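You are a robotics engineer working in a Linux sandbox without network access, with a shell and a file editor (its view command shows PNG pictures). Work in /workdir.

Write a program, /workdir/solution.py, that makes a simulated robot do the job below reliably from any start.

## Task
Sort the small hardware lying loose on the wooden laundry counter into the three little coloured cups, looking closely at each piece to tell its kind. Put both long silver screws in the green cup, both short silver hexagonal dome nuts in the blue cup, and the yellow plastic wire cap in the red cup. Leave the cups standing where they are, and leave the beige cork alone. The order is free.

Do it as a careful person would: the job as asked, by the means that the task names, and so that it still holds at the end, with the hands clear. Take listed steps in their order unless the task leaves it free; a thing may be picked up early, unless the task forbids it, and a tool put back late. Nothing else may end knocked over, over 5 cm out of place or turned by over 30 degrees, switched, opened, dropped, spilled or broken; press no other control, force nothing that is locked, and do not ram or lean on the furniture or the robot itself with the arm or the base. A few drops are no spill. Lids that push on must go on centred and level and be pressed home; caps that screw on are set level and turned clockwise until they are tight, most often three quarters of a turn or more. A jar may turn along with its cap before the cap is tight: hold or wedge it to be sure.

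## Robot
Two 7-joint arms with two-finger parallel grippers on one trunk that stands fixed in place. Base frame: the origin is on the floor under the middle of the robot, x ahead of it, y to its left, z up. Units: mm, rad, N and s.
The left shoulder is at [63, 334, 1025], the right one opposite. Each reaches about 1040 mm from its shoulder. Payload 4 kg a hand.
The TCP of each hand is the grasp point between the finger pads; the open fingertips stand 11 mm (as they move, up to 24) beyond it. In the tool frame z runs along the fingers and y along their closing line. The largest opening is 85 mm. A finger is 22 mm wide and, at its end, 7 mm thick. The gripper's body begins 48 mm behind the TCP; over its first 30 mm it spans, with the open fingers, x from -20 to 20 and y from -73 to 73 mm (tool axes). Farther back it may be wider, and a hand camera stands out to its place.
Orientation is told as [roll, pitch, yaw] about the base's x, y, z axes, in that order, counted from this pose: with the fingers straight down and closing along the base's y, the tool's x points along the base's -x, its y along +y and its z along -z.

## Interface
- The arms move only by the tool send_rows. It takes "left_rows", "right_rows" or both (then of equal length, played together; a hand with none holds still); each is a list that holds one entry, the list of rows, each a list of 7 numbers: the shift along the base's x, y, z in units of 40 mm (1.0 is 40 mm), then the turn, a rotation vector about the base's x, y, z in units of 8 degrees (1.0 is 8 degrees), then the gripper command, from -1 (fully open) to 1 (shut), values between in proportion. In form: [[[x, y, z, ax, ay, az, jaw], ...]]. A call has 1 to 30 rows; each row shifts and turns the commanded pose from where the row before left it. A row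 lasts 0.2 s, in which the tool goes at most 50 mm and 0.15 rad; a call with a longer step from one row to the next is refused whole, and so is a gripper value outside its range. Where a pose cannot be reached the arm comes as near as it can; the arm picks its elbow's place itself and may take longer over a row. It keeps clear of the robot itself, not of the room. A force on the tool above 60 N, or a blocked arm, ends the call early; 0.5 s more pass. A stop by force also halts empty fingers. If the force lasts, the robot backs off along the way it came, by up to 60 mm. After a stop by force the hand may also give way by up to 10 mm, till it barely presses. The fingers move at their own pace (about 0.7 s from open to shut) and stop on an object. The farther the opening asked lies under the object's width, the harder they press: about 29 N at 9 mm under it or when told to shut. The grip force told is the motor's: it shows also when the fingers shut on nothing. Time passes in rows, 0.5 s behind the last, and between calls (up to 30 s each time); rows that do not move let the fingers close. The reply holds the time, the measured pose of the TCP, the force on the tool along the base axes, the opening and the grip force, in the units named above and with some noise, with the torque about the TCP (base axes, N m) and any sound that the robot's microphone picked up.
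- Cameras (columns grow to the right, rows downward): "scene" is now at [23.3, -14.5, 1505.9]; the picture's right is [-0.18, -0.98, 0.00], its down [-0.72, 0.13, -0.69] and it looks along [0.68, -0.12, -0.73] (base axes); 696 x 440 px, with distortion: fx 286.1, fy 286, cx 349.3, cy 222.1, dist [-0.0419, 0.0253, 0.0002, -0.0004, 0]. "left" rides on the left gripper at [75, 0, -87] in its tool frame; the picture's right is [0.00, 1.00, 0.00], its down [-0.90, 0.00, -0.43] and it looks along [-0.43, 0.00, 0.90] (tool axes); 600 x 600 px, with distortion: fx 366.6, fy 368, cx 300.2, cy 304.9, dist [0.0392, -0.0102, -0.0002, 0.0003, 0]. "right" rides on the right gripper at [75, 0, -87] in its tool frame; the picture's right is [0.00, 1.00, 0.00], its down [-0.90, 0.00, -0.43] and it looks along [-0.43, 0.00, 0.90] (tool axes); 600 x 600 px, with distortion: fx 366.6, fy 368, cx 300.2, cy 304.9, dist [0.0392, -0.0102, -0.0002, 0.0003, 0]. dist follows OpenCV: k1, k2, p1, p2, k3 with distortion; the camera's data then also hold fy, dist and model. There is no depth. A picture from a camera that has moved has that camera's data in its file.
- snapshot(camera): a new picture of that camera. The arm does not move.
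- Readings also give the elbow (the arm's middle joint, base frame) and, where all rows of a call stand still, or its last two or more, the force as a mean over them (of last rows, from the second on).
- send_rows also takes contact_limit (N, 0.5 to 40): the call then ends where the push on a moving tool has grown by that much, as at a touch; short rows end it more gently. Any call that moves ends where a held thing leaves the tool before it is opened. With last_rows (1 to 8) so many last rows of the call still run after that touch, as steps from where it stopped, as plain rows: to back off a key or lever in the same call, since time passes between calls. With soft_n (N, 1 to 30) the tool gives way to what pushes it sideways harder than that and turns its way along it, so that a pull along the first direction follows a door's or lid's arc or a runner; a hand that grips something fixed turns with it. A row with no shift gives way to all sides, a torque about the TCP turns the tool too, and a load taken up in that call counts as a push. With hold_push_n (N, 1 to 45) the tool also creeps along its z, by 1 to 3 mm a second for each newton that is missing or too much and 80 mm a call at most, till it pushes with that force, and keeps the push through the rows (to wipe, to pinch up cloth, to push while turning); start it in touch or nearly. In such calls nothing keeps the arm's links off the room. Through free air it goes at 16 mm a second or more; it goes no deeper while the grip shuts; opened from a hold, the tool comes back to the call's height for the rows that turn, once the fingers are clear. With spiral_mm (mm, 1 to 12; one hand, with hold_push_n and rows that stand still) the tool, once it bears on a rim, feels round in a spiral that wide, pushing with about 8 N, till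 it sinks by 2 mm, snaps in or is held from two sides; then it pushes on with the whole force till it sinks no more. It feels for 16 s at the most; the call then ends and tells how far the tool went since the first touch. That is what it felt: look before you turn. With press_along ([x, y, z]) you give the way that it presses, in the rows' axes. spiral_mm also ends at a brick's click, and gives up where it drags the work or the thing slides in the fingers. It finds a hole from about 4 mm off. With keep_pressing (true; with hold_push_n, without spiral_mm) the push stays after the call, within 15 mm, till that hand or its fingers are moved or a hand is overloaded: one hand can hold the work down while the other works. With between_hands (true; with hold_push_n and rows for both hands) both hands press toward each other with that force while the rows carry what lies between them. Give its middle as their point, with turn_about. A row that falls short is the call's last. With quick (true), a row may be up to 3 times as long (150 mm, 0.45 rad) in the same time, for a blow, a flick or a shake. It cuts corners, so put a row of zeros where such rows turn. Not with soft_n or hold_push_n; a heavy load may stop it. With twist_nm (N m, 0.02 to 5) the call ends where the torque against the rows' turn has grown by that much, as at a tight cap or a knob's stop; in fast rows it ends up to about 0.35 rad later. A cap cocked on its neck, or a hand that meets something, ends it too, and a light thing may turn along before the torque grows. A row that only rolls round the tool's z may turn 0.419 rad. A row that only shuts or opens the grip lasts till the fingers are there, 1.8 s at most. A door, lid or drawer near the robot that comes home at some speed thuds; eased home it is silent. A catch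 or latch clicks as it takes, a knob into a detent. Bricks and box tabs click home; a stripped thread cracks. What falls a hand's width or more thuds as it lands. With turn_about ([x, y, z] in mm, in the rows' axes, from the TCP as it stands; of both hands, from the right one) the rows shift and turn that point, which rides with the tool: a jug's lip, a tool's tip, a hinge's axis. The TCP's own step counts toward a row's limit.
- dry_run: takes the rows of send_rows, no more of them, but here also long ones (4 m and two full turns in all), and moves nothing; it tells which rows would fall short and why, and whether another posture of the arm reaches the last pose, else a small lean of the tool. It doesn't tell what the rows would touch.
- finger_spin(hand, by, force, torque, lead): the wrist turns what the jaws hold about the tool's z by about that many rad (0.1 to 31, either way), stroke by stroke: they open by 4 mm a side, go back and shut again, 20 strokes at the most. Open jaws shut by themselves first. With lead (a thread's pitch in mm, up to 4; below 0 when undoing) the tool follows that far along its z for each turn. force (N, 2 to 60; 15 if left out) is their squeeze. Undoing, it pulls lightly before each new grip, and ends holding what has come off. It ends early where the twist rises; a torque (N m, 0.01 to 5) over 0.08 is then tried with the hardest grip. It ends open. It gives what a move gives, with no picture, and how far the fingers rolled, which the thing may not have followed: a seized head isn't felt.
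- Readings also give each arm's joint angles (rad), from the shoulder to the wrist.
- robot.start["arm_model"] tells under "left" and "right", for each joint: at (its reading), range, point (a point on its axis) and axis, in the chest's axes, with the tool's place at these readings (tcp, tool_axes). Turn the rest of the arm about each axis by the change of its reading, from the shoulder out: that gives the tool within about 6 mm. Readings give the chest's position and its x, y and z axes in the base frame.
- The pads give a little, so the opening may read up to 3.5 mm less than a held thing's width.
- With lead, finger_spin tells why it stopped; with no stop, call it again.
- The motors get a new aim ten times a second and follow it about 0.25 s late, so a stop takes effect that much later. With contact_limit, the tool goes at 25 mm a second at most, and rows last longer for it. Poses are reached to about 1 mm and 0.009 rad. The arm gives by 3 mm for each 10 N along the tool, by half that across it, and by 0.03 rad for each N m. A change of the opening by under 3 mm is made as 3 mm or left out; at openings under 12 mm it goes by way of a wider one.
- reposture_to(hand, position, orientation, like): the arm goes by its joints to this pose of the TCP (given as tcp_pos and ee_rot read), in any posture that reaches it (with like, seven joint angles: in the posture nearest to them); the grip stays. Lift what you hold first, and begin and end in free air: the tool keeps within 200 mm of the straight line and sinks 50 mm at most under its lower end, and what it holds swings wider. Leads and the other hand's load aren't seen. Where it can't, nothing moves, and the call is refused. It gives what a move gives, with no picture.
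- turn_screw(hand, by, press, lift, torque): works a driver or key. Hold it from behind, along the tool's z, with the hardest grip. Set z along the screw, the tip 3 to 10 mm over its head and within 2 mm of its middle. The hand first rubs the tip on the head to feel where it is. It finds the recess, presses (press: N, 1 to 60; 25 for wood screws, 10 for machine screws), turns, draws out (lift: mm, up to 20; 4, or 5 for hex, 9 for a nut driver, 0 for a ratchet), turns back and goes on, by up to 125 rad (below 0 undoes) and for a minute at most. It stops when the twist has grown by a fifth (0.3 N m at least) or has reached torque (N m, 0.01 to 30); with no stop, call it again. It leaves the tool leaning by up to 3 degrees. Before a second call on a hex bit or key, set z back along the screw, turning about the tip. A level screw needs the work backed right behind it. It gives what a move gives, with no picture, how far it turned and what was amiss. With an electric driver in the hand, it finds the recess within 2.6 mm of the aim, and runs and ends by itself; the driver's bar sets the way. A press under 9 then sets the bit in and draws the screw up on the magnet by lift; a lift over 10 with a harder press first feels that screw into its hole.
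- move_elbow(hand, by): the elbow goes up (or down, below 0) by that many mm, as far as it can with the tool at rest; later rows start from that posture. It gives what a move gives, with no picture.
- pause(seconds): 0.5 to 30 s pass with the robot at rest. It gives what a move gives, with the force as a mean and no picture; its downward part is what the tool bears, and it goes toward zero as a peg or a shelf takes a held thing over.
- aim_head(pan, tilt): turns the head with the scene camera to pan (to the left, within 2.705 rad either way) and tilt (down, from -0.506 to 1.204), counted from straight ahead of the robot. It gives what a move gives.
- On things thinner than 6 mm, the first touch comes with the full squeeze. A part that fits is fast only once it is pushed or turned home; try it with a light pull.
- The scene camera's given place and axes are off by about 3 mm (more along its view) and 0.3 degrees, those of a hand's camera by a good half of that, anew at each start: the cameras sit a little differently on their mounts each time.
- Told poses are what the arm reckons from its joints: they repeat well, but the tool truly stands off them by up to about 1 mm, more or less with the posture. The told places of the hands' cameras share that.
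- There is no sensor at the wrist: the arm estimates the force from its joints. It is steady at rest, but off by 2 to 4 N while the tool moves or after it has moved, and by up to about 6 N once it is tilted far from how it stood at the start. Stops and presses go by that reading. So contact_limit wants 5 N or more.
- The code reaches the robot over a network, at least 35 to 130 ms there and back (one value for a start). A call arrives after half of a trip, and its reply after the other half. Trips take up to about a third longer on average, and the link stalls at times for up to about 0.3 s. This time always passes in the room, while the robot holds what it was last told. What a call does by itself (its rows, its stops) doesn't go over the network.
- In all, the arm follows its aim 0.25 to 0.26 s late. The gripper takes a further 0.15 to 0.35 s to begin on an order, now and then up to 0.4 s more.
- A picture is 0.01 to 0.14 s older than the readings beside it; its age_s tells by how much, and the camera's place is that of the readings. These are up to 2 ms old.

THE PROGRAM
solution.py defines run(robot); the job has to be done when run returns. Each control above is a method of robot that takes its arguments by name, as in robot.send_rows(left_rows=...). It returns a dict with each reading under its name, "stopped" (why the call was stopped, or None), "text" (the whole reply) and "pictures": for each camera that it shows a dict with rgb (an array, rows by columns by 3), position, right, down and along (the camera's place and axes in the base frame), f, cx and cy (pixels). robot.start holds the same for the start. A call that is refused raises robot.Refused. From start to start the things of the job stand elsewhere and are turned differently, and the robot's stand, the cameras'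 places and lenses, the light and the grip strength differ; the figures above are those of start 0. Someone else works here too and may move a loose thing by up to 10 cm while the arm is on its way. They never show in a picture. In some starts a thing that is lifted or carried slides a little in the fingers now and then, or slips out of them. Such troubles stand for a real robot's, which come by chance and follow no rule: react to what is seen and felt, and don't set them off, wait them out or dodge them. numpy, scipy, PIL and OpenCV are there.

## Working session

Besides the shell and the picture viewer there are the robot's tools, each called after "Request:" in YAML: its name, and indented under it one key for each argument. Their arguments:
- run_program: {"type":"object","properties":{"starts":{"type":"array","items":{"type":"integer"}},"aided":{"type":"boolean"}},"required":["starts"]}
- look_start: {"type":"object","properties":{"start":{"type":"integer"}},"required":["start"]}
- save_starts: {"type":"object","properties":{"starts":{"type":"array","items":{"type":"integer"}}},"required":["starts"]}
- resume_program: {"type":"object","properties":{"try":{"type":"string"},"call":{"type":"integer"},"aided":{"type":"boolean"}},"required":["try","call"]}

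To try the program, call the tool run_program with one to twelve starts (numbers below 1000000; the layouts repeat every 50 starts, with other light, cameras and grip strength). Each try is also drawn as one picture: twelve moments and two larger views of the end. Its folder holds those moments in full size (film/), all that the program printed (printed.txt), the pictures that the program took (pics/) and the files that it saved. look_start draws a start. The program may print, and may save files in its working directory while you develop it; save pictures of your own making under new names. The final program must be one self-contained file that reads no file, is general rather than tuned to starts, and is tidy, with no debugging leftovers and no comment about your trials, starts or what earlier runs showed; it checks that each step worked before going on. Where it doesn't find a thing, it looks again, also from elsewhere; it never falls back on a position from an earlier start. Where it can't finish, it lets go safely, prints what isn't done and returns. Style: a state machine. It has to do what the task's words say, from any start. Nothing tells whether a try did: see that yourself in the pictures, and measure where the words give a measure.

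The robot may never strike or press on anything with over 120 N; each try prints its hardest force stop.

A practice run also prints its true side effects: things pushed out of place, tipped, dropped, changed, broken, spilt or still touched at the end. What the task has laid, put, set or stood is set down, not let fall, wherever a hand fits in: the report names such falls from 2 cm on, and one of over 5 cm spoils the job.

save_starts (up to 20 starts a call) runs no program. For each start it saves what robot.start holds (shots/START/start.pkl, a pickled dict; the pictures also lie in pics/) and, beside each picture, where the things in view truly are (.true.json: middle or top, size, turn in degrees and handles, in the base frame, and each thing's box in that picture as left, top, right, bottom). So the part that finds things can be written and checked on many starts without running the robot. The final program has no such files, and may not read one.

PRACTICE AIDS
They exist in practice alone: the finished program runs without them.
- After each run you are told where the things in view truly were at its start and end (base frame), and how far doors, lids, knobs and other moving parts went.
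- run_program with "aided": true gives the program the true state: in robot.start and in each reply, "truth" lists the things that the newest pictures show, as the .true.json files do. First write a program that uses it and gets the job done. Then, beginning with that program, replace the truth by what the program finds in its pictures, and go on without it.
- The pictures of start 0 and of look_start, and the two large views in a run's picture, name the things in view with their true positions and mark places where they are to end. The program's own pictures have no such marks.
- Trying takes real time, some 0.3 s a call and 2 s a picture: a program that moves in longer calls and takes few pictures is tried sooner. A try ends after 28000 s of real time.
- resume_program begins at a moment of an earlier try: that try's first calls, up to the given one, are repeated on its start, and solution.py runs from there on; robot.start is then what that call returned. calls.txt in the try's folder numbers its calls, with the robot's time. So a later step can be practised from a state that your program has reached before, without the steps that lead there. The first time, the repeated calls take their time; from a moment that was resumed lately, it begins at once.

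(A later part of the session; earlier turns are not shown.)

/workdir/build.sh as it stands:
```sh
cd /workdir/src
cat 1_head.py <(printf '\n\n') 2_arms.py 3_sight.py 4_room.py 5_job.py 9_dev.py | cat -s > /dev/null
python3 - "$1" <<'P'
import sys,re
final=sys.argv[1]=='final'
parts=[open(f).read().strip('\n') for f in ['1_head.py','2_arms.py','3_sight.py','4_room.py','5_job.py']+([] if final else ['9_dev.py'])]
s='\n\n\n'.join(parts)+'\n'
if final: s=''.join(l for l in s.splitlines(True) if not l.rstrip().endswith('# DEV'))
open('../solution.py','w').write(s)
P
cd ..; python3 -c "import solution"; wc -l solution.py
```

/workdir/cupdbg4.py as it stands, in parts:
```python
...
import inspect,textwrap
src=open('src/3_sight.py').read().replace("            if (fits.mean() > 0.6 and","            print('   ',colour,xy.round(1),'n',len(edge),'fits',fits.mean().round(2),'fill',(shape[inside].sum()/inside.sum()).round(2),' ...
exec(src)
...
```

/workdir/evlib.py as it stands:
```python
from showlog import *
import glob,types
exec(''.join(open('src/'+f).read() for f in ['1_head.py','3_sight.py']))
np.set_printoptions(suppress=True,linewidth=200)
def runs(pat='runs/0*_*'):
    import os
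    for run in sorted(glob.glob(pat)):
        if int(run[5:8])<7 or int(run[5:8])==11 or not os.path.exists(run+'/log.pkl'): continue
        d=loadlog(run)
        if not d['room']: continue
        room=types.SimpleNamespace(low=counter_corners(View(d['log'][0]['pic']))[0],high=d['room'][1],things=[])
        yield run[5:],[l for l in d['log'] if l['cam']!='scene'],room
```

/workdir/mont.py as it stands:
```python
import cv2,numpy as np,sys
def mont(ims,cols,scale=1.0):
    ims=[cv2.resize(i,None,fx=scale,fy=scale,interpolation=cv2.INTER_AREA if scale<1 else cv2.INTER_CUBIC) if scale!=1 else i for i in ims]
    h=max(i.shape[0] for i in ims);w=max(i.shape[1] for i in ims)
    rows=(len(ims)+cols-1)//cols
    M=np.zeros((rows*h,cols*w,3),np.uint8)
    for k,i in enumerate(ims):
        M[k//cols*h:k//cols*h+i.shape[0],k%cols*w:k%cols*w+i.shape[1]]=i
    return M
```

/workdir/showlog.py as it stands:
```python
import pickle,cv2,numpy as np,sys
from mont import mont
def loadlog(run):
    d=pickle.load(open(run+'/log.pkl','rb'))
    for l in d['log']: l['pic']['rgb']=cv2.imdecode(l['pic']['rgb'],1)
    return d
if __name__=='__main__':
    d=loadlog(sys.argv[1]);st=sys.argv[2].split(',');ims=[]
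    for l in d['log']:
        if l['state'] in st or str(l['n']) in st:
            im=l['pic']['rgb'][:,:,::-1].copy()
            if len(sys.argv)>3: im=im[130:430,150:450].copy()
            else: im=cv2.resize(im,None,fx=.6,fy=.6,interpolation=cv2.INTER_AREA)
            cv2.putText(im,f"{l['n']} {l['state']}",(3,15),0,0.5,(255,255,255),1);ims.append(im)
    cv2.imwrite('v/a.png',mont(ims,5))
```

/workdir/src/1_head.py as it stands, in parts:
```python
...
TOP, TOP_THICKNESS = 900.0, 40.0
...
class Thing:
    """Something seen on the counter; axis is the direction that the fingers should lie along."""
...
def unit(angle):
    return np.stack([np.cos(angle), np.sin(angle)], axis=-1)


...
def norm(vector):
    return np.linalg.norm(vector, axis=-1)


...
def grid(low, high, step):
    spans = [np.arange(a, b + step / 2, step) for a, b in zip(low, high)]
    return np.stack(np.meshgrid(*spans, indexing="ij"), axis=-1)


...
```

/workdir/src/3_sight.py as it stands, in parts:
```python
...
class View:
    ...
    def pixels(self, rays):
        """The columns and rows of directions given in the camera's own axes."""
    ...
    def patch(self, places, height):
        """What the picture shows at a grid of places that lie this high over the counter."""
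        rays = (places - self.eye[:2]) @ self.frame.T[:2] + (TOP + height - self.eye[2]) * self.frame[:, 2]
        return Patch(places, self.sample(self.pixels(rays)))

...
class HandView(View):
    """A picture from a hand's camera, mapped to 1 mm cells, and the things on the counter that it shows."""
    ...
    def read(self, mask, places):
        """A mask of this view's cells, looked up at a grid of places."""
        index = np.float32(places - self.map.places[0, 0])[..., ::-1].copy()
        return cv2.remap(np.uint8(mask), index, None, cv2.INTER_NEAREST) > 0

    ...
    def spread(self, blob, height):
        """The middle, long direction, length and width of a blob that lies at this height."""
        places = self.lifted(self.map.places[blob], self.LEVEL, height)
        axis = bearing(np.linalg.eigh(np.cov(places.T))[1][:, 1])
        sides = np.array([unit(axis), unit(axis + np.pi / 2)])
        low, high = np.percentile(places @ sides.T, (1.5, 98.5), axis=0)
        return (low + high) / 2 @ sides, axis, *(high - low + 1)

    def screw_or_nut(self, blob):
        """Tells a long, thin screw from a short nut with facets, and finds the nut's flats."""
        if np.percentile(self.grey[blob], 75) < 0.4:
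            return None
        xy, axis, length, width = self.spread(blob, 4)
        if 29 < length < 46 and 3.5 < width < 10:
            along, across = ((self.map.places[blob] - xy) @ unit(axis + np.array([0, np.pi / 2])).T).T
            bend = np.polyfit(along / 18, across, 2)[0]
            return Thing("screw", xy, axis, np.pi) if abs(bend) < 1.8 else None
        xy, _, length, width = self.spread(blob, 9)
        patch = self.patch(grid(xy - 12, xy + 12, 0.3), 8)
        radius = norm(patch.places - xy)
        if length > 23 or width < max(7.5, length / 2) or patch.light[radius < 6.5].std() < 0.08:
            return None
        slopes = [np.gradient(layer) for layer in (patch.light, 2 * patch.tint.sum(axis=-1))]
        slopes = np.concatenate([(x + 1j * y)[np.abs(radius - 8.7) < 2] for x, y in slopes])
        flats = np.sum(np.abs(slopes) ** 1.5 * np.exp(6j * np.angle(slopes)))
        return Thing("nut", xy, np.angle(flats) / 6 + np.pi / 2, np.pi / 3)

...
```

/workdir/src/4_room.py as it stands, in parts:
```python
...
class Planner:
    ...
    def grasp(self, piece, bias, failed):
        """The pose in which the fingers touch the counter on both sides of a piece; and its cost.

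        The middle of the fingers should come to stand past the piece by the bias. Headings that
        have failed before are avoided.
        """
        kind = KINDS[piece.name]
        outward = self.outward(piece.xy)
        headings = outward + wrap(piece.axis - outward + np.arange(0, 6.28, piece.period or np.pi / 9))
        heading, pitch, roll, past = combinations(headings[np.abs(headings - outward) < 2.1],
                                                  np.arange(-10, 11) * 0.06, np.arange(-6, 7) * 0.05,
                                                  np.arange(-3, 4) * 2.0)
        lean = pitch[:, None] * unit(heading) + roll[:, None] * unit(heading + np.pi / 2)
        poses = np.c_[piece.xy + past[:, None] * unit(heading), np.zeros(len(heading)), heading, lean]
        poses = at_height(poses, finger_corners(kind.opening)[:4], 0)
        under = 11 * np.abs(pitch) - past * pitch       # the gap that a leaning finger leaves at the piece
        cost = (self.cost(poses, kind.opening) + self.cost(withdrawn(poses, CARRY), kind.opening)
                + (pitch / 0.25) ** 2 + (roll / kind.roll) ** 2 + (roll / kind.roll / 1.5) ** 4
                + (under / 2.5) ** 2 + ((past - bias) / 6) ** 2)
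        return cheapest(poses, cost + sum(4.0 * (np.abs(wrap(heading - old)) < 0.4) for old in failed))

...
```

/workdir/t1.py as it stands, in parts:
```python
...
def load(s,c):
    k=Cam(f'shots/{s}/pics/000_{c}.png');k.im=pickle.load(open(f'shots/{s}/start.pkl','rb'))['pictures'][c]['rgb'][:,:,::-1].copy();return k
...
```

Request:
run_program:
  starts: [15,18,24,1]
  aided: true

```text
start 15: the program ran to its end; ended at 313 s after 162 calls; force stops 0; side effects: none; picture: runs/015_start15/film.png
truly, at the start (base frame, mm): wood screw middle [527.0, -341.0, 903.0], turned 101.0 degrees; muffin cup middle [825.0, -159.0, 916.0], turned -174.0 degrees; wood screw middle [764.0, -79.0, 903.0], turned 26.0 degrees; cap nut middle [483.0, -174.0, 906.0], turned -70.0 degrees; muffin cup middle [694.0, -72.0, 916.0], turned 162.0 degrees; cap nut middle [517.0, -62.0, 906.0], turned -179.0 degrees; wire cap middle [567.0, -69.0, 911.0], turned 130.0 degrees; muffin cup middle [627.0, 106.0, 916.0], turned -32.0 degrees; cork middle [660.0, 266.0, 915.0], turned 90.0 degrees; nuts drawer middle [349.0, -622.0, 1162.0], slid to 0.0 (shut 0.0, open 100.0); empty root soda can middle [560.0, -510.0, 961.0], turned 120.0 degrees; tumble dryer start button middle [484.0, 365.0, 760.0], slid to -0.0 (shut 0.0, open 2.0)
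truly, at the end (base frame, mm): muffin cup middle [825.0, -159.0, 916.0], turned -174.0 degrees; cap nut middle [483.0, -174.0, 906.0], turned -70.0 degrees; muffin cup middle [694.0, -72.0, 916.0], turned 162.0 degrees; cap nut middle [517.0, -62.0, 906.0], turned -179.0 degrees; wire cap middle [567.0, -69.0, 911.0], turned 130.0 degrees; muffin cup middle [627.0, 106.0, 916.0], turned -32.0 degrees; cap nut middle [315.0, -600.0, 1155.0], turned -177.0 degrees; shelf pin middle [383.0, -600.0, 1217.0], turned 177.0 degrees; shelf pins drawer middle [349.0, -622.0, 1229.0], slid to 0.0 (shut 0.0, open 100.0); nuts drawer middle [349.0, -622.0, 1162.0], slid to 0.0 (shut 0.0, open 100.0); felt pads drawer middle [349.0, -622.0, 1295.0], slid to 0.0 (shut 0.0, open 100.0); bumpers drawer middle [230.0, -622.0, 1162.0], slid to 0.0 (shut 0.0, open 100.0); magnets drawer middle [112.0, -623.0, 1162.0], slid to 0.0 (shut 0.0, open 100.0); empty root soda can middle [560.0, -510.0, 961.0], turned 120.0 degrees; tuesday morning slider middle [230.0, -681.0, 967.0], slid to 42.0 (shut 0.0, open 42.0); wednesday morning slider middle [272.0, -681.0, 935.0], slid to 0.0 (shut 0.0, open 42.0)
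truly, parts that move: nuts drawer slides from 0 (shut) to 100 (open) mm: 0 at the start, 0 to 0 on the way, 0 at the end; tumble dryer start button slides from 0 (shut) to 2 (open) mm: -0 at the start, -0 to -0 on the way, -0 at the end; wednesday morning slider slides from 0 (shut) to 42 (open) mm: 0 at the start, 0 to 0 on the way, 0 at the end; shelf pins drawer slides from 0 (shut) to 100 (open) mm: 0 at the start, 0 to 0 on the way, 0 at the end; felt pads drawer slides from 0 (shut) to 100 (open) mm: 0 at the start, 0 to 0 on the way, 0 at the end; bumpers drawer slides from 0 (shut) to 100 (open) mm: 0 at the start, 0 to 0 on the way, 0 at the end; tuesday morning slider slides from 0 (shut) to 42 (open) mm: 42 at the start, 42 to 42 on the way, 42 at the end; left minus contact slides from 0 (shut) to 4 (open) mm: -0 at the start, -0 to -0 on the way, -0 at the end

start 18: the program ran to its end; ended at 127 s after 78 calls; force stops 0; side effects: none; picture: runs/015_start18/film.png
truly, at the start (base frame, mm): wood screw middle [490.0, -237.0, 903.0], turned 49.0 degrees; muffin cup middle [635.0, -208.0, 916.0], turned -170.0 degrees; wood screw middle [537.0, -169.0, 903.0], turned 83.0 degrees; cap nut middle [451.0, -171.0, 906.0], turned -137.0 degrees; muffin cup middle [668.0, -33.0, 916.0], turned 25.0 degrees; cap nut middle [598.0, -105.0, 906.0], turned 143.0 degrees; wire cap middle [449.0, -206.0, 911.0], turned 152.0 degrees; muffin cup middle [651.0, 95.0, 916.0], turned -163.0 degrees; cork middle [610.0, 184.0, 915.0], turned 90.0 degrees; empty root soda can middle [510.0, -560.0, 961.0], turned 120.0 degrees
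truly, at the end (base frame, mm): wood screw middle [638.0, -202.0, 911.0], turned 79.0 degrees; muffin cup middle [635.0, -208.0, 916.0], turned -170.0 degrees; wood screw middle [637.0, -209.0, 908.0], turned 105.0 degrees; cap nut middle [451.0, -171.0, 906.0], turned -137.0 degrees; muffin cup middle [668.0, -33.0, 916.0], turned 25.0 degrees; cap nut middle [598.0, -105.0, 906.0], turned 143.0 degrees; wire cap middle [449.0, -206.0, 911.0], turned 152.0 degrees; muffin cup middle [651.0, 95.0, 916.0], turned -163.0 degrees; empty root soda can middle [510.0, -560.0, 961.0], turned 120.0 degrees; empty lime fizz can middle [510.0, -650.0, 961.0], turned 90.0 degrees
truly, parts that move: left minus contact slides from 0 (shut) to 4 (open) mm: -0 at the start, -0 to -0 on the way, -0 at the end; right minus contact slides from 0 (shut) to 4 (open) mm: -0 at the start, -0 to -0 on the way, -0 at the end; monday morning slider slides from 0 (shut) to 42 (open) mm: 42 at the start, 42 to 42 on the way, 42 at the end; thursday evening slider slides from 0 (shut) to 42 (open) mm: 0 at the start, 0 to 0 on the way, 0 at the end; friday evening slider slides from 0 (shut) to 42 (open) mm: 0 at the start, 0 to 0 on the way, 0 at the end; peg drawer slides from 0 (shut) to 450 (open) mm: 0 at the start, 0 to 0 on the way, 0 at the end; iron heat dial turns from 0 (shut) to 270 (open) degrees: 0 at the start, 0 to 0 on the way, 0 at the end; tumble dryer start button slides from 0 (shut) to 2 (open) mm: -0 at the start, -0 to -0 on the way, -0 at the end

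start 24: the program ran to its end; ended at 154 s after 82 calls; force stops 0; side effects: none; picture: runs/015_start24/film.png
truly, at the start (base frame, mm): wood screw middle [534.0, -389.0, 903.0], turned 131.0 degrees; muffin cup middle [812.0, -311.0, 916.0], turned 66.0 degrees; wood screw middle [478.0, -259.0, 903.0], turned -75.0 degrees; cap nut middle [507.0, -107.0, 906.0], turned -13.0 degrees; muffin cup middle [776.0, -180.0, 916.0], turned -96.0 degrees; cap nut middle [503.0, 47.0, 906.0], turned -84.0 degrees; wire cap middle [667.0, 34.0, 911.0], turned 46.0 degrees; muffin cup middle [758.0, -28.0, 916.0], turned -115.0 degrees; cork middle [660.0, 166.0, 915.0], turned 90.0 degrees; empty root soda can middle [560.0, -560.0, 961.0], turned 120.0 degrees; nuts drawer middle [349.0, -672.0, 1162.0], slid to 0.0 (shut 0.0, open 100.0); shelf pins drawer middle [349.0, -672.0, 1229.0], slid to 0.0 (shut 0.0, open 100.0); felt pads drawer middle [349.0, -672.0, 1295.0], slid to 0.0 (shut 0.0, open 100.0)
truly, at the end (base frame, mm): muffin cup middle [812.0, -311.0, 916.0], turned 66.0 degrees; cap nut middle [507.0, -107.0, 906.0], turned -13.0 degrees; muffin cup middle [776.0, -180.0, 916.0], turned -96.0 degrees; cap nut middle [503.0, 47.0, 906.0], turned -84.0 degrees; wire cap middle [667.0, 34.0, 911.0], turned 46.0 degrees; muffin cup middle [758.0, -28.0, 916.0], turned -115.0 degrees; shelf pin middle [383.0, -650.0, 1217.0], turned 177.0 degrees; shelf pins drawer middle [349.0, -672.0, 1229.0], slid to 0.0 (shut 0.0, open 100.0); nuts drawer middle [349.0, -672.0, 1162.0], slid to 0.0 (shut 0.0, open 100.0); felt pads drawer middle [349.0, -672.0, 1295.0], slid to 0.0 (shut 0.0, open 100.0); empty root soda can middle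 [560.0, -560.0, 961.0], turned 120.0 degrees
truly, parts that move: nuts drawer slides from 0 (shut) to 100 (open) mm: 0 at the start, 0 to 0 on the way, 0 at the end; shelf pins drawer slides from 0 (shut) to 100 (open) mm: 0 at the start, 0 to 0 on the way, 0 at the end; felt pads drawer slides from 0 (shut) to 100 (open) mm: 0 at the start, 0 to 0 on the way, 0 at the end; left minus contact slides from 0 (shut) to 4 (open) mm: -0 at the start, -0 to -0 on the way, -0 at the end; right minus contact slides from 0 (shut) to 4 (open) mm: -0 at the start, -0 to -0 on the way, -0 at the end; peg drawer slides from 0 (shut) to 450 (open) mm: 0 at the start, 0 to 0 on the way, 0 at the end; iron heat dial turns from 0 (shut) to 270 (open) degrees: 0 at the start, 0 to 0 on the way, 0 at the end; tumble dryer start button slides from 0 (shut) to 2 (open) mm: -0 at the start, -0 to -0 on the way, -0 at the end

start 1: the program ran to its end; ended at 143 s after 82 calls; force stops 0; side effects: none; picture: runs/015_start1/film.png
truly, at the start (base frame, mm): wood screw middle [520.0, -294.0, 903.0], turned -63.0 degrees; muffin cup middle [598.0, -237.0, 916.0], turned 34.0 degrees; wood screw middle [627.0, -46.0, 903.0], turned -18.0 degrees; cap nut middle [704.0, -244.0, 906.0], turned -16.0 degrees; muffin cup middle [638.0, -116.0, 916.0], turned 92.0 degrees; cap nut middle [681.0, -11.0, 906.0], turned 22.0 degrees; wire cap middle [492.0, -55.0, 911.0], turned -74.0 degrees; muffin cup middle [602.0, 68.0, 916.0], turned 141.0 degrees; cork middle [587.0, 180.0, 915.0], turned 90.0 degrees; cap nut middle [315.0, -600.0, 1155.0], turned -177.0 degrees; shelf pin middle [315.0, -600.0, 1217.0], turned 176.0 degrees; nuts drawer middle [349.0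, -622.0, 1162.0], slid to 0.0 (shut 0.0, open 100.0); felt pad middle [383.0, -600.0, 1283.0], turned 178.0 degrees; empty root soda can middle [560.0, -510.0, 961.0], turned 120.0 degrees; felt pad middle [315.0, -600.0, 1283.0], turned 177.0 degrees; shelf pins drawer middle [349.0, -622.0, 1229.0], slid to 0.0 (shut 0.0, open 100.0)
truly, at the end (base frame, mm): wood screw middle [600.0, -237.0, 916.0], turned -87.0 degrees; muffin cup middle [598.0, -237.0, 916.0], turned 34.0 degrees; wood screw middle [598.0, -236.0, 910.0], turned -74.0 degrees; cap nut middle [704.0, -244.0, 906.0], turned -16.0 degrees; muffin cup middle [638.0, -116.0, 916.0], turned 92.0 degrees; cap nut middle [681.0, -11.0, 906.0], turned 22.0 degrees; wire cap middle [492.0, -55.0, 911.0], turned -74.0 degrees; muffin cup middle [602.0, 68.0, 916.0], turned 141.0 degrees; cap nut middle [315.0, -600.0, 1155.0], turned -177.0 degrees; felt pad middle [383.0, -600.0, 1283.0], turned 178.0 degrees; shelf pins drawer middle [349.0, -622.0, 1229.0], slid to 0.0 (shut 0.0, open 100.0); nuts drawer middle [349.0, -622.0, 1162.0], slid to 0.0 (shut 0.0, open 100.0); felt pads drawer middle [349.0, -622.0, 1295.0], slid to 0.0 (shut 0.0, open 100.0); bumpers drawer middle [230.0, -622.0, 1162.0], slid to 0.0 (shut 0.0, open 100.0); screws drawer middle [349.0, -622.0, 1362.0], slid to 0.0 (shut 0.0, open 100.0); magnets drawer middle [112.0, -623.0, 1162.0], slid to 0.0 (shut 0.0, open 100.0)
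truly, parts that move: nuts drawer slides from 0 (shut) to 100 (open) mm: 0 at the start, 0 to 0 on the way, 0 at the end; shelf pins drawer slides from 0 (shut) to 100 (open) mm: 0 at the start, 0 to 0 on the way, 0 at the end; wire caps drawer slides from 0 (shut) to 100 (open) mm: 0 at the start, 0 to 0 on the way, 0 at the end; felt pads drawer slides from 0 (shut) to 100 (open) mm: 0 at the start, 0 to 0 on the way, 0 at the end; bumpers drawer slides from 0 (shut) to 100 (open) mm: 0 at the start, 0 to 0 on the way, 0 at the end; screws drawer slides from 0 (shut) to 100 (open) mm: 0 at the start, 0 to 0 on the way, 0 at the end; left minus contact slides from 0 (shut) to 4 (open) mm: -0 at the start, -0 to -0 on the way, -0 at the end; right minus contact slides from 0 (shut) to 4 (open) mm: -0 at the start, -0 to -0 on the way, -0 at the end
```

```bash
cd /workdir && for r in runs/015*; do echo == $r; awk '/STATE GRASP/{f=1} /STATE (CARRY|RECOVER)/{f=0} f' $r/printed.txt | sed -E 's/ q\[.*el\[[^]]*\]//' | grep -v STATE | cut -c1-90 | awk '/ROLL/{print; n=0} {n++} n>3'; done
```

```text
== runs/015_start1
   ROLL 0.2
  #34 send t76.5 r [623.3, -44.7, 926.6] w22.1 F[-0.1, 0.6, 0.8] stopped in row 8 (right h
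   touch [-0.34  0.25 -0.51  0.   -0.   -0.  ]
  #35 send t77.8 r [623.3, -44.6, 926.6] w13.9 F[0.1, 0.8, 0.1]  
  #36 send t79.2 r [623.3, -44.7, 926.1] w13.7 F[0.4, 0.3, 1.2] stopped in row 4 (right ha
   sink [-0.34  0.25 -1.01  0.   -0.   -0.  ]
  #37 send t80.2 r [623.3, -44.7, 926.0] w9.6 F[0.7, 0.9, 0.5]  
  #38 send t81.8 r [623.2, -44.7, 925.7] w9.6 F[-1.1, 1.1, 1.1] stopped in row 5 (right ha
   sink [-0.39  0.25 -1.4  -0.   -0.   -0.  ]
  #39 send t82.6 r [623.3, -44.6, 925.7] w9.6 F[-1.2, 1.3, 0.5]  
  #40 send t83.8 r [623.3, -44.5, 925.3] w4.8 F[0.1, 1.1, 1.6]  
  #41 send t85.1 r [613.9, -41.9, 968.0] w4.8 F[0.1, -0.7, -1.0]  
   ROLL 0.3
  #62 send t117.5 r [516.3, -288.1, 928.0] w22.1 F[1.0, -0.4, 1.0] stopped in row 6 (right
   touch [-0.09  0.45 -0.24  0.    0.    0.  ]
  #63 send t118.5 r [516.4, -288.0, 927.9] w13.9 F[1.5, -0.1, 0.3]  
  #64 send t119.8 r [516.4, -287.8, 926.7] w13.9 F[0.2, 0.4, 1.3] stopped in row 4 (right 
   sink [-0.03  0.72 -1.54  0.    0.   -0.  ]
  #65 send t120.8 r [516.4, -287.7, 926.6] w9.6 F[0.5, 0.6, 0.7]  
  #66 send t122.3 r [516.2, -287.5, 926.3] w9.6 F[0.1, 0.6, 0.4] stopped in row 4 (right h
   sink [-0.23  1.02 -1.94  0.    0.   -0.  ]
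  #67 send t123.1 r [516.3, -287.4, 926.3] w9.6 F[0.0, 0.4, 2.0]  
  #68 send t124.5 r [516.3, -287.1, 925.8] w4.3 F[0.5, 0.6, 2.2]  
  #69 send t125.7 r [509.8, -276.0, 968.2] w4.3 F[0.8, 0.2, -2.1]  
== runs/015_start15
   ROLL 0.2
  #34 send t77.1 r [762.0, -87.6, 927.3] w22.0 F[-2.8, 0.7, 1.2] stopped in row 8 (right h
   touch [ 0.03 -1.   -0.42  0.    0.   -0.  ]
  #35 send t78.3 r [762.0, -87.7, 927.1] w13.9 F[-2.1, 0.8, 0.1]  
  #36 send t80.1 r [762.1, -87.7, 926.8] w13.9 F[-1.6, 0.2, 1.1] stopped in row 5 (right h
   sink [ 0.23 -0.92 -0.88 -0.    0.    0.  ]
  #37 send t81.1 r [762.1, -87.7, 926.8] w8.4 F[-1.4, 0.4, 0.5]  
  #38 send t82.7 r [762.4, -87.7, 926.0] w8.4 F[-2.1, 0.6, 0.8] stopped in row 5 (right ha
   sink [ 0.45 -1.14 -1.72  0.    0.   -0.01]
  #39 send t83.5 r [762.5, -87.7, 926.1] w8.4 F[-1.9, 0.7, 0.3]  
  #40 send t84.8 r [762.7, -87.6, 928.3] w0.0 F[-0.5, 0.5, 3.2]  
  #41 send t86.2 r [762.0, -87.5, 926.9] w22.0 F[-1.0, -0.3, 2.9]  
grasp: the fingers missed the screw
   ROLL 0.3
  #54 send t115.6 r [524.5, -335.3, 927.6] w22.3 F[-1.3, 0.1, 0.6] stopped in row 7 (right
   touch [ 0.15  0.58 -0.67  0.   -0.    0.  ]
  #55 send t116.7 r [524.5, -335.2, 927.6] w14.5 F[-0.9, 0.5, -0.4]  
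  #56 send t118.2 r [524.5, -335.1, 926.8] w14.5 F[-0.7, 0.2, 0.2] stopped in row 4 (right
   sink [ 0.15  0.78 -1.47  0.   -0.    0.  ]
  #57 send t119.2 r [524.5, -335.1, 926.7] w8.4 F[-0.4, 0.3, -0.3]  
  #58 send t120.7 r [524.3, -335.1, 925.8] w8.4 F[-0.6, 0.4, 0.2] stopped in row 4 (right 
   sink [-0.07  0.77 -2.47  0.   -0.    0.  ]
  #59 send t121.5 r [524.2, -334.9, 925.8] w8.4 F[-0.6, 0.4, 1.8]  
  #60 send t122.7 r [524.3, -335.8, 925.5] w4.9 F[-0.4, 0.0, 1.4]  
  #61 send t124.7 r [521.4, -322.7, 967.2] w4.9 F[-1.8, 1.6, 1.5]  
   ROLL 0.25
  #82 send t164.9 r [767.0, -84.1, 928.3] w22.0 F[-1.5, 0.2, 1.9] stopped in row 9 (right 
   touch [ 0.28 -0.77 -0.52 -0.    0.    0.  ]
  #83 send t166.1 r [767.0, -84.1, 928.3] w13.9 F[-1.1, 0.5, 1.0]  
  #84 send t167.9 r [767.1, -84.2, 927.6] w13.9 F[-1.4, 0.1, 1.6] stopped in row 5 (right 
   sink [ 0.38 -0.87 -1.22 -0.    0.    0.  ]
  #85 send t169.1 r [767.1, -84.2, 927.5] w8.1 F[-1.0, 0.4, 0.7]  
  #86 send t170.8 r [766.9, -84.1, 926.8] w8.1 F[-1.0, -0.4, 1.8] stopped in row 5 (right 
   sink [ 0.13 -0.78 -2.03 -0.   -0.    0.  ]
  #87 send t171.7 r [767.0, -84.0, 926.8] w8.1 F[-1.0, -0.3, 2.7]  
  #88 send t172.7 r [767.3, -84.3, 928.2] w0.0 F[-1.8, -0.6, 5.4]  
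  #89 send t174.1 r [767.4, -84.2, 927.9] w22.0 F[-1.4, 0.0, 4.5]  
grasp: the fingers missed the screw
   ROLL 0.35
  #102 send t206.6 r [775.6, -73.6, 928.7] w22.0 F[-1.6, 0.4, 1.2] stopped in row 9 (right
   touch [-0.78 -0.37 -0.62 -0.    0.   -0.  ]
  #103 send t207.8 r [775.6, -73.7, 928.6] w13.9 F[-1.2, 0.4, 0.2]  
  #104 send t209.6 r [775.8, -73.7, 927.4] w13.9 F[-1.0, -0.1, 0.9] stopped in row 6 (righ
   sink [-0.58 -0.47 -1.92 -0.    0.   -0.  ]
  #105 send t210.8 r [775.8, -73.7, 927.3] w8.1 F[-0.6, -0.1, 0.0]  
  #106 send t212.6 r [775.7, -73.7, 926.5] w8.1 F[-0.8, 0.6, 1.0] stopped in row 5 (right 
   sink [-0.72 -0.48 -2.83 -0.   -0.   -0.  ]
  #107 send t213.4 r [775.6, -73.8, 926.5] w8.1 F[-0.6, 0.6, 1.6]  
  #108 send t214.8 r [775.9, -73.9, 927.9] w0.0 F[-1.7, 0.0, 2.8]  
  #109 send t216.1 r [775.8, -73.8, 926.8] w22.3 F[-1.0, 0.0, 3.6]  
grasp: the fingers missed the screw
   ROLL 0.15
  #122 send t249.4 r [782.4, -81.5, 927.8] w22.0 F[-1.5, 0.6, 2.1] stopped in row 9 (right
   touch [-0.24 -2.18 -0.52 -0.   -0.   -0.  ]
  #123 send t250.6 r [782.4, -81.8, 927.6] w13.9 F[-1.3, 0.3, 1.5]  
  #124 send t252.3 r [782.5, -81.9, 927.4] w13.9 F[-1.1, -0.3, 1.7] stopped in row 5 (righ
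   sink [-0.18 -2.48 -0.86 -0.   -0.    0.  ]
  #125 send t253.5 r [782.5, -81.8, 927.3] w8.4 F[-0.7, 0.0, 0.9]  
  #126 send t255.1 r [782.3, -81.8, 927.2] w8.4 F[-1.4, 0.0, 1.6] stopped in row 5 (right 
   sink [-0.38 -2.38 -1.06 -0.   -0.    0.  ]
  #127 send t255.9 r [782.3, -81.6, 927.2] w8.4 F[-1.1, 0.1, 1.0]  
  #128 send t257.2 r [782.3, -81.6, 927.3] w4.9 F[-0.8, -0.1, 1.0]  
  #129 send t258.5 r [778.4, -110.6, 968.0] w0.0 F[-0.8, 3.4, 0.4] stopped in row 4 (right
grasp: stopped in row 4 (right hand): the held thing left the tool; the commanded pose is 
   ROLL 0.2
  #142 send t286.1 r [770.0, -90.7, 927.8] w22.3 F[-2.6, -0.7, -0.3] stopped in row 8 (rig
   touch [-0.43 -0.27 -0.43 -0.    0.   -0.01]
  #143 send t287.3 r [770.0, -90.7, 927.7] w14.5 F[-2.2, -0.4, -1.2]  
  #144 send t288.9 r [769.9, -90.6, 927.3] w14.5 F[-3.3, -0.5, -0.1] stopped in row 5 (rig
   sink [-0.58 -0.17 -0.94  0.    0.   -0.01]
  #145 send t290.0 r [769.9, -90.7, 927.2] w8.7 F[-3.4, -0.6, -1.9]  
  #146 send t291.6 r [769.8, -90.7, 926.8] w8.7 F[-2.9, -0.9, -0.6] stopped in row 5 (righ
   sink [-0.67 -0.04 -1.41  0.    0.    0.  ]
  #147 send t292.5 r [769.9, -90.6, 926.8] w8.7 F[-3.0, -1.0, 0.0]  
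  #148 send t293.7 r [769.8, -90.5, 926.2] w4.9 F[-2.2, -0.7, -0.5]  
  #149 send t294.9 r [761.0, -96.3, 968.9] w4.9 F[-1.7, 0.4, -0.5]  
== runs/015_start18
   ROLL 0.2
  #30 send t60.4 r [533.7, -173.3, 927.1] w21.9 F[-0.2, -1.3, -0.2] stopped in row 7 (righ
   touch [-0.22 -0.8  -0.01  0.   -0.01 -0.  ]
  #31 send t61.6 r [533.7, -173.3, 927.1] w13.9 F[0.0, -1.2, -0.9]  
  #32 send t63.0 r [534.1, -173.3, 926.6] w13.9 F[-0.1, -1.1, -1.1] stopped in row 4 (righ
   sink [ 0.26 -0.69 -0.49  0.   -0.    0.  ]
  #33 send t64.2 r [534.0, -173.3, 926.6] w9.5 F[-0.3, -0.9, -1.5]  
  #34 send t65.6 r [534.1, -173.2, 926.0] w9.5 F[-0.7, -0.9, -0.8] stopped in row 5 (right
   sink [ 0.31 -0.57 -1.08 -0.01 -0.    0.  ]
  #35 send t66.4 r [534.1, -173.2, 926.0] w9.5 F[-0.4, -0.8, -1.2]  
  #36 send t67.6 r [533.8, -173.2, 925.5] w4.8 F[-0.5, -0.8, -0.6]  
  #37 send t68.9 r [532.6, -181.8, 968.7] w4.8 F[-1.2, -1.1, -2.0]  
   ROLL 0.3
  #58 send t101.2 r [483.8, -241.7, 928.2] w21.6 F[0.0, -1.7, 1.0] stopped in row 6 (right
   touch [ 0.11 -0.43 -0.06  0.   -0.   -0.  ]
  #59 send t102.3 r [483.8, -241.7, 928.2] w13.6 F[0.2, -1.6, 0.2]  
  #60 send t103.8 r [484.0, -241.9, 927.1] w13.6 F[-0.1, -2.4, 0.6] stopped in row 4 (righ
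   sink [ 0.43 -0.61 -1.13  0.    0.    0.  ]
  #61 send t104.9 r [483.5, -241.9, 927.1] w9.2 F[-0.5, -2.1, -1.0]  
  #62 send t106.3 r [483.8, -241.9, 926.8] w9.2 F[-0.1, -2.4, 0.0] stopped in row 4 (right
   sink [ 0.23 -0.61 -1.43  0.    0.    0.  ]
  #63 send t107.0 r [483.8, -241.9, 926.7] w9.2 F[-0.3, -2.3, 1.7]  
  #64 send t108.2 r [483.7, -242.2, 925.8] w4.8 F[-0.3, -2.3, 0.6]  
  #65 send t109.6 r [474.0, -251.2, 968.9] w4.8 F[-1.2, -0.3, -1.5]  
== runs/015_start24
   ROLL 0.2
  #34 send t77.2 r [477.3, -253.7, 927.2] w22.5 F[1.8, 0.8, 1.9] stopped in row 7 (right h
   touch [ 0.01  1.21  0.12  0.   -0.01 -0.  ]
  #35 send t78.4 r [477.3, -253.7, 927.2] w14.5 F[2.0, 1.0, 0.6]  
  #36 send t79.8 r [477.4, -253.7, 926.7] w14.5 F[1.8, 0.0, 0.7] stopped in row 4 (right h
   sink [ 0.11  1.21 -0.38  0.   -0.01 -0.  ]
  #37 send t81.1 r [477.4, -253.6, 926.7] w8.4 F[0.8, 0.5, 0.2]  
  #38 send t82.5 r [477.3, -254.0, 926.2] w8.4 F[1.8, -0.5, -0.3] stopped in row 4 (right 
   sink [ 0.23  0.89 -0.87 -0.    0.   -0.01]
  #39 send t83.3 r [477.2, -254.1, 926.3] w8.4 F[1.5, -0.7, -0.5]  
  #40 send t84.6 r [477.3, -254.0, 926.1] w4.8 F[1.6, -0.3, 2.6]  
  #41 send t85.9 r [474.6, -245.1, 968.5] w4.8 F[1.3, -1.2, -0.5]  
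   ROLL 0.3
  #62 send t125.1 r [527.6, -384.4, 928.3] w22.5 F[1.5, -1.2, 2.8] stopped in row 6 (right
   touch [-1.32  0.47  0.05  0.    0.    0.  ]
  #63 send t126.3 r [527.7, -384.4, 928.3] w14.5 F[1.7, -1.0, 2.2]  
  #64 send t127.9 r [527.7, -384.3, 927.4] w14.5 F[1.4, -1.2, 2.4] stopped in row 5 (right
   sink [-1.22  0.57 -0.85  0.    0.    0.  ]
  #65 send t129.2 r [527.7, -384.3, 927.4] w9.2 F[1.6, -1.2, 1.9]  
  #66 send t130.4 r [528.0, -384.4, 926.6] w8.8 F[0.1, -0.1, 3.0] stopped in row 3 (right 
   sink [-0.92  0.47 -1.65  0.    0.    0.  ]
  #67 send t131.2 r [527.8, -384.4, 926.5] w8.8 F[-0.5, -0.2, 4.6]  
  #68 send t132.7 r [527.8, -384.4, 925.9] w4.8 F[1.3, 0.3, 2.4]  
  #69 send t134.0 r [519.2, -374.2, 968.9] w4.8 F[2.0, -1.2, 1.6]  
```

```bash
cd /workdir && grep -E "plan screw right|STATE (APPROACH|GRASP)|refine" runs/015_start15/printed.txt | cut -c1-100; python3 showlog.py runs/015_start15 APPROACH,CARRY c
```

```text
   plan screw right [766.67 -85.67 904.23  -1.1    0.15   0.14] 10.4 2.8
STATE APPROACH 28 screw[763.9 -80.3]
   plan screw right [766.54 -85.68 904.23  -1.12   0.15   0.14] 10.6 2.8
   refine [-0.9  2.4] [ 0.6 -0.2]
STATE GRASP 31 screw[763.  -77.9]
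   plan screw right [ 526.56 -343.54  905.32    0.21    0.06   -0.29] 25.0 3.0
STATE APPROACH 48 screw[ 527.4 -342.3]
   plan screw right [ 527.38 -342.27  905.32    0.19    0.06   -0.29] 25.0 3.0
   refine [-1.7 -0.5] [ 0.6 -0.2]
STATE GRASP 51 screw[ 525.6 -342.8]
   plan screw right [771.38 -79.35 905.1    1.91   0.22   0.14] 17.4 4.3
STATE APPROACH 76 screw[770.9 -76.9]
   plan screw right [771.53 -78.74 905.75   1.91   0.2    0.2 ] 16.7 3.8
   refine [-0.2  0.1] [ 0.6 -0.2]
STATE GRASP 79 screw[770.7 -76.7]
   plan screw right [772.01 -80.52 907.45  -1.24   0.29   0.23] 50.2 2.5
STATE APPROACH 96 screw[784.5 -71.4]
   plan screw right [784.54 -71.41 906.81  -1.47   0.34   0.09] 44.9 3.0
   refine [-0.1  0.3] [0.6 0. ]
STATE GRASP 99 screw[784.5 -71.1]
   plan screw right [783.97 -65.13 907.65   1.65   0.11   0.49] 13.5 2.8
STATE APPROACH 116 screw[785.7 -72.1]
   plan screw right [785.11 -66.12 908.72   1.68   0.09   0.61] 16.2 2.9
   refine [-0.6  0.5] [0.6 0. ]
STATE GRASP 119 screw[785.2 -71.6]
   plan screw right [775.48 -88.05 904.88  -0.47   0.2    0.12] 7.9 3.4
STATE APPROACH 136 screw[775.5 -87.9]
   plan screw right [775.47 -87.86 904.88  -0.46   0.2    0.13] 7.9 3.4
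   refine [-0.3  0.3] [ 0.6 -0.2]
STATE GRASP 139 screw[775.2 -87.6]
```

View /workdir/v/a.png

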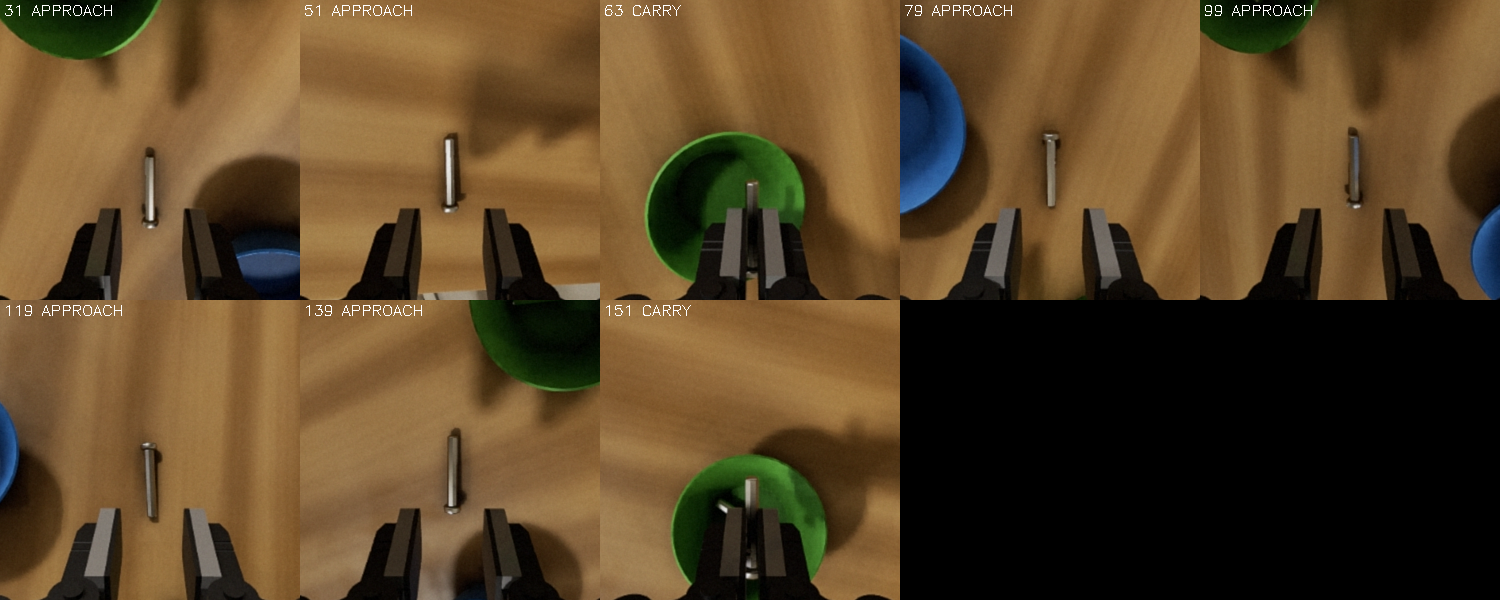

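```bash
cd /workdir && python3 - <<'P'
s=open('src/3_sight.py').read()
old=s[s.index("            along, across = ((self.map.places[blob]"):s.index("        xy, _, length, width = self.spread(blob, 9)")]
new='''            along, across = ((self.map.places[blob] - xy) @ unit(axis + np.array([0, np.pi / 2])).T).T
            bend = np.polyfit(along / 18, across, 2)[0]
            ahead, behind = (np.ptp(across[side * along > length / 2 - 6]) for side in (1, -1))
            return Thing("screw", xy, axis + np.pi * (behind > ahead), np.pi, dbg=(ahead, behind)) if abs(bend) < 1.8 else None
'''
s=s.replace(old,new)
open('src/3_sight.py','w').write(s)
P
cat > ev12.py <<'P'
from evlib import *
HandView.corks=lambda s:[]
R=[];ims=[]
for name,log,room in runs(sys.argv[1]):
    for l in log:
        if l['state'] not in('INSPECT_PIECE',) or not l['truth']: continue
        S=[t for t in l['truth'] if t['name']=='wood screw' and t['centre'][2]<905]
        if not S: continue
        v=HandView(l['pic'],l['opening'],np.zeros(2),room)
        for f in v.things:
            if f.name=='screw':
                for t in S:
                    if norm(f.xy-t['centre'][:2])<10:
                        ok=np.cos(f.axis-np.radians(t['yaw']+90))>0
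                        R.append((ok,name,l['n'],round(abs(f.dbg[0]-f.dbg[1]),1)))
print(sum(r[0] for r in R),len(R),[r[1:] for r in R if not r[0]],np.percentile([r[3] for r in R if r[0]],[0,10,50]))
P
python3 ev12.py 'runs/01[02]*' & python3 ev12.py 'runs/01[34]*'; wait
```

```text
33 34 [('012_start2', 100, np.float64(0.3))] [0.2  1.06 2.1 ]
63 66 [('013_start15', 146, np.float64(1.5)), ('013_start15', 182, np.float64(1.8)), ('013_start15', 200, np.float64(1.8))] [0.4 1.2 2. ]
```

```bash
cd /workdir && cat > ev13.py <<'P'
from evlib import *
HandView.corks=lambda s:[]
R=[]
for name,log,room in runs(sys.argv[1]):
    for l in log:
        if l['state'] not in('INSPECT_PIECE','APPROACH') or not l['truth']: continue
        S=[t for t in l['truth'] if t['name']=='wood screw' and t['centre'][2]<905]
        if not S: continue
        v=HandView(l['pic'],l['opening'],np.zeros(2),room)
        for f in v.things:
            if f.name=='screw':
                for t in S:
                    if norm(f.xy-t['centre'][:2])<10:
                        ax=f.axis if np.cos(f.axis-np.radians(t['yaw']+90))>0 else f.axis+np.pi
                        pl=f.xy+grid((-24,-10),(24,10),.5)@unit(ax+np.array([0,np.pi/2]))
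                        p=v.patch(pl,4)
                        rays=(pl-v.eye[:2])@v.frame.T[:2]+(TOP+4-v.eye[2])*v.frame[:,2]
                        R.append(dict(name=name,n=l['n'],state=l['state'],ok=ax==f.axis,tint=p.tint,light=p.light,vis=p.visible,im=cv2.remap(l['pic']['rgb'],v.pixels(rays),None,1)))
pickle.dump(R,open(sys.argv[2],'wb'))
P
python3 ev13.py 'runs/01[025]*' v/h1.pkl & python3 ev13.py 'runs/01[34]*' v/h2.pkl; wait
python3 - <<'P'
import pickle,numpy as np,cv2,sys
sys.path.insert(0,'/workdir')
from mont import mont
R=pickle.load(open('v/h1.pkl','rb'))+pickle.load(open('v/h2.pkl','rb'))
print(len(R),sum(r['ok'] for r in R))
R.sort(key=lambda r:r['ok'])
cv2.imwrite('v/a.png',mont([cv2.resize(r['im'][::-1,:,::-1],None,fx=2,fy=2) for r in R[:20]+R[20::4][:40]],20))
P
```

```text
191 183
```

View /workdir/v/a.png

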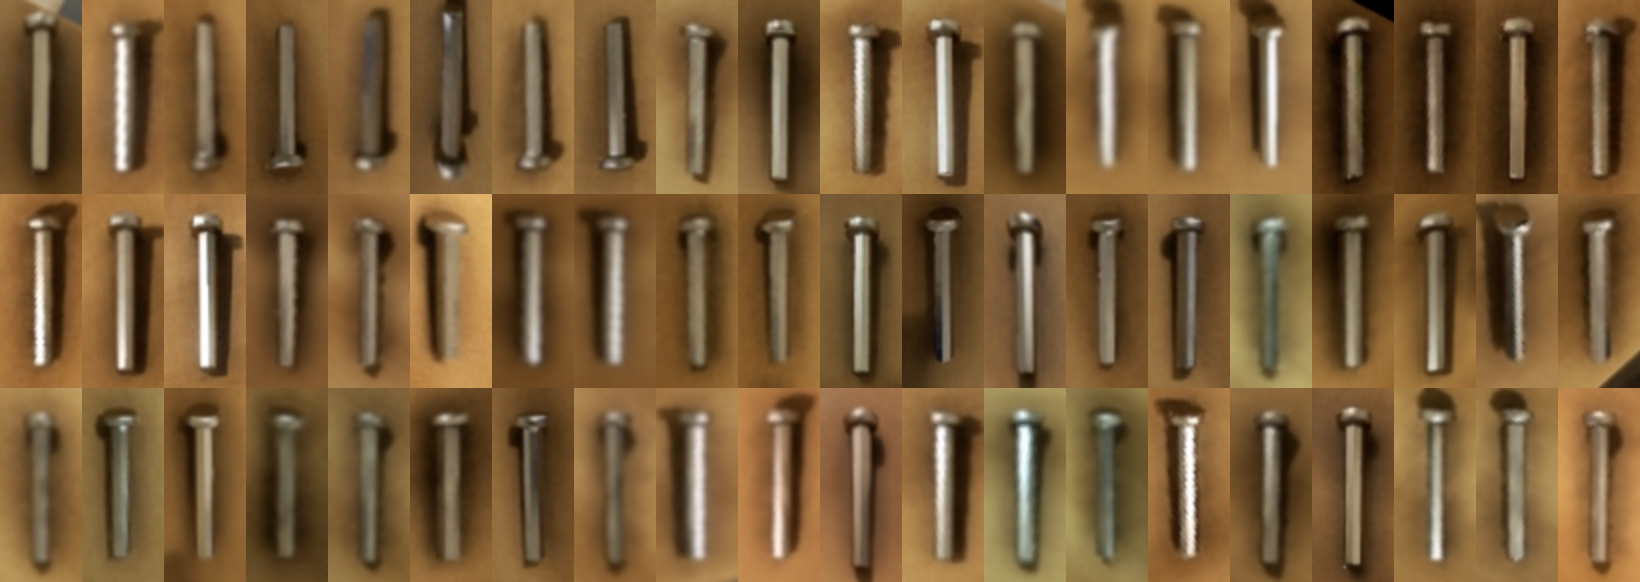

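```bash
cd /workdir && python3 - <<'P'
s=open('src/3_sight.py').read()
s=s.replace(", np.pi, dbg=(ahead, behind)) if abs(bend)",", np.pi) if abs(bend)")
s=s.replace('"""Tells a long, thin screw from a short nut with facets, and finds the nut\'s flats."""','"""Tells a long, thin screw from a short nut with facets; finds the screw\'s head or the nut\'s flats."""')
open('src/3_sight.py','w').write(s)
s=open('src/4_room.py').read()
old='''        lean = pitch[:, None] * unit(heading) + roll[:, None] * unit(heading + np.pi / 2)
        poses = np.c_[piece.xy + past'''
new='''        bite = 0        # where along the heading the fingers should come lowest
        if piece.name == "screw":       # next to its head, where the shank lies highest
            past, bite = np.outer((2.5, 13), np.cos(heading - piece.axis))
        lean = pitch[:, None] * unit(heading) + roll[:, None] * unit(heading + np.pi / 2)
        poses = np.c_[piece.xy + past'''
assert old in s
s=s.replace(old,new)
old="        under = 11 * np.abs(pitch) - past * pitch       # the gap that a leaning finger leaves at the piece\n"
new="        under = 11 * np.abs(pitch) + (bite - past) * pitch      # the gap that a leaning finger leaves there\n"
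assert old in s
s=s.replace(old,new)
open('src/4_room.py','w').write(s)
P
bash build.sh dev
```

```text
1167 solution.py
```

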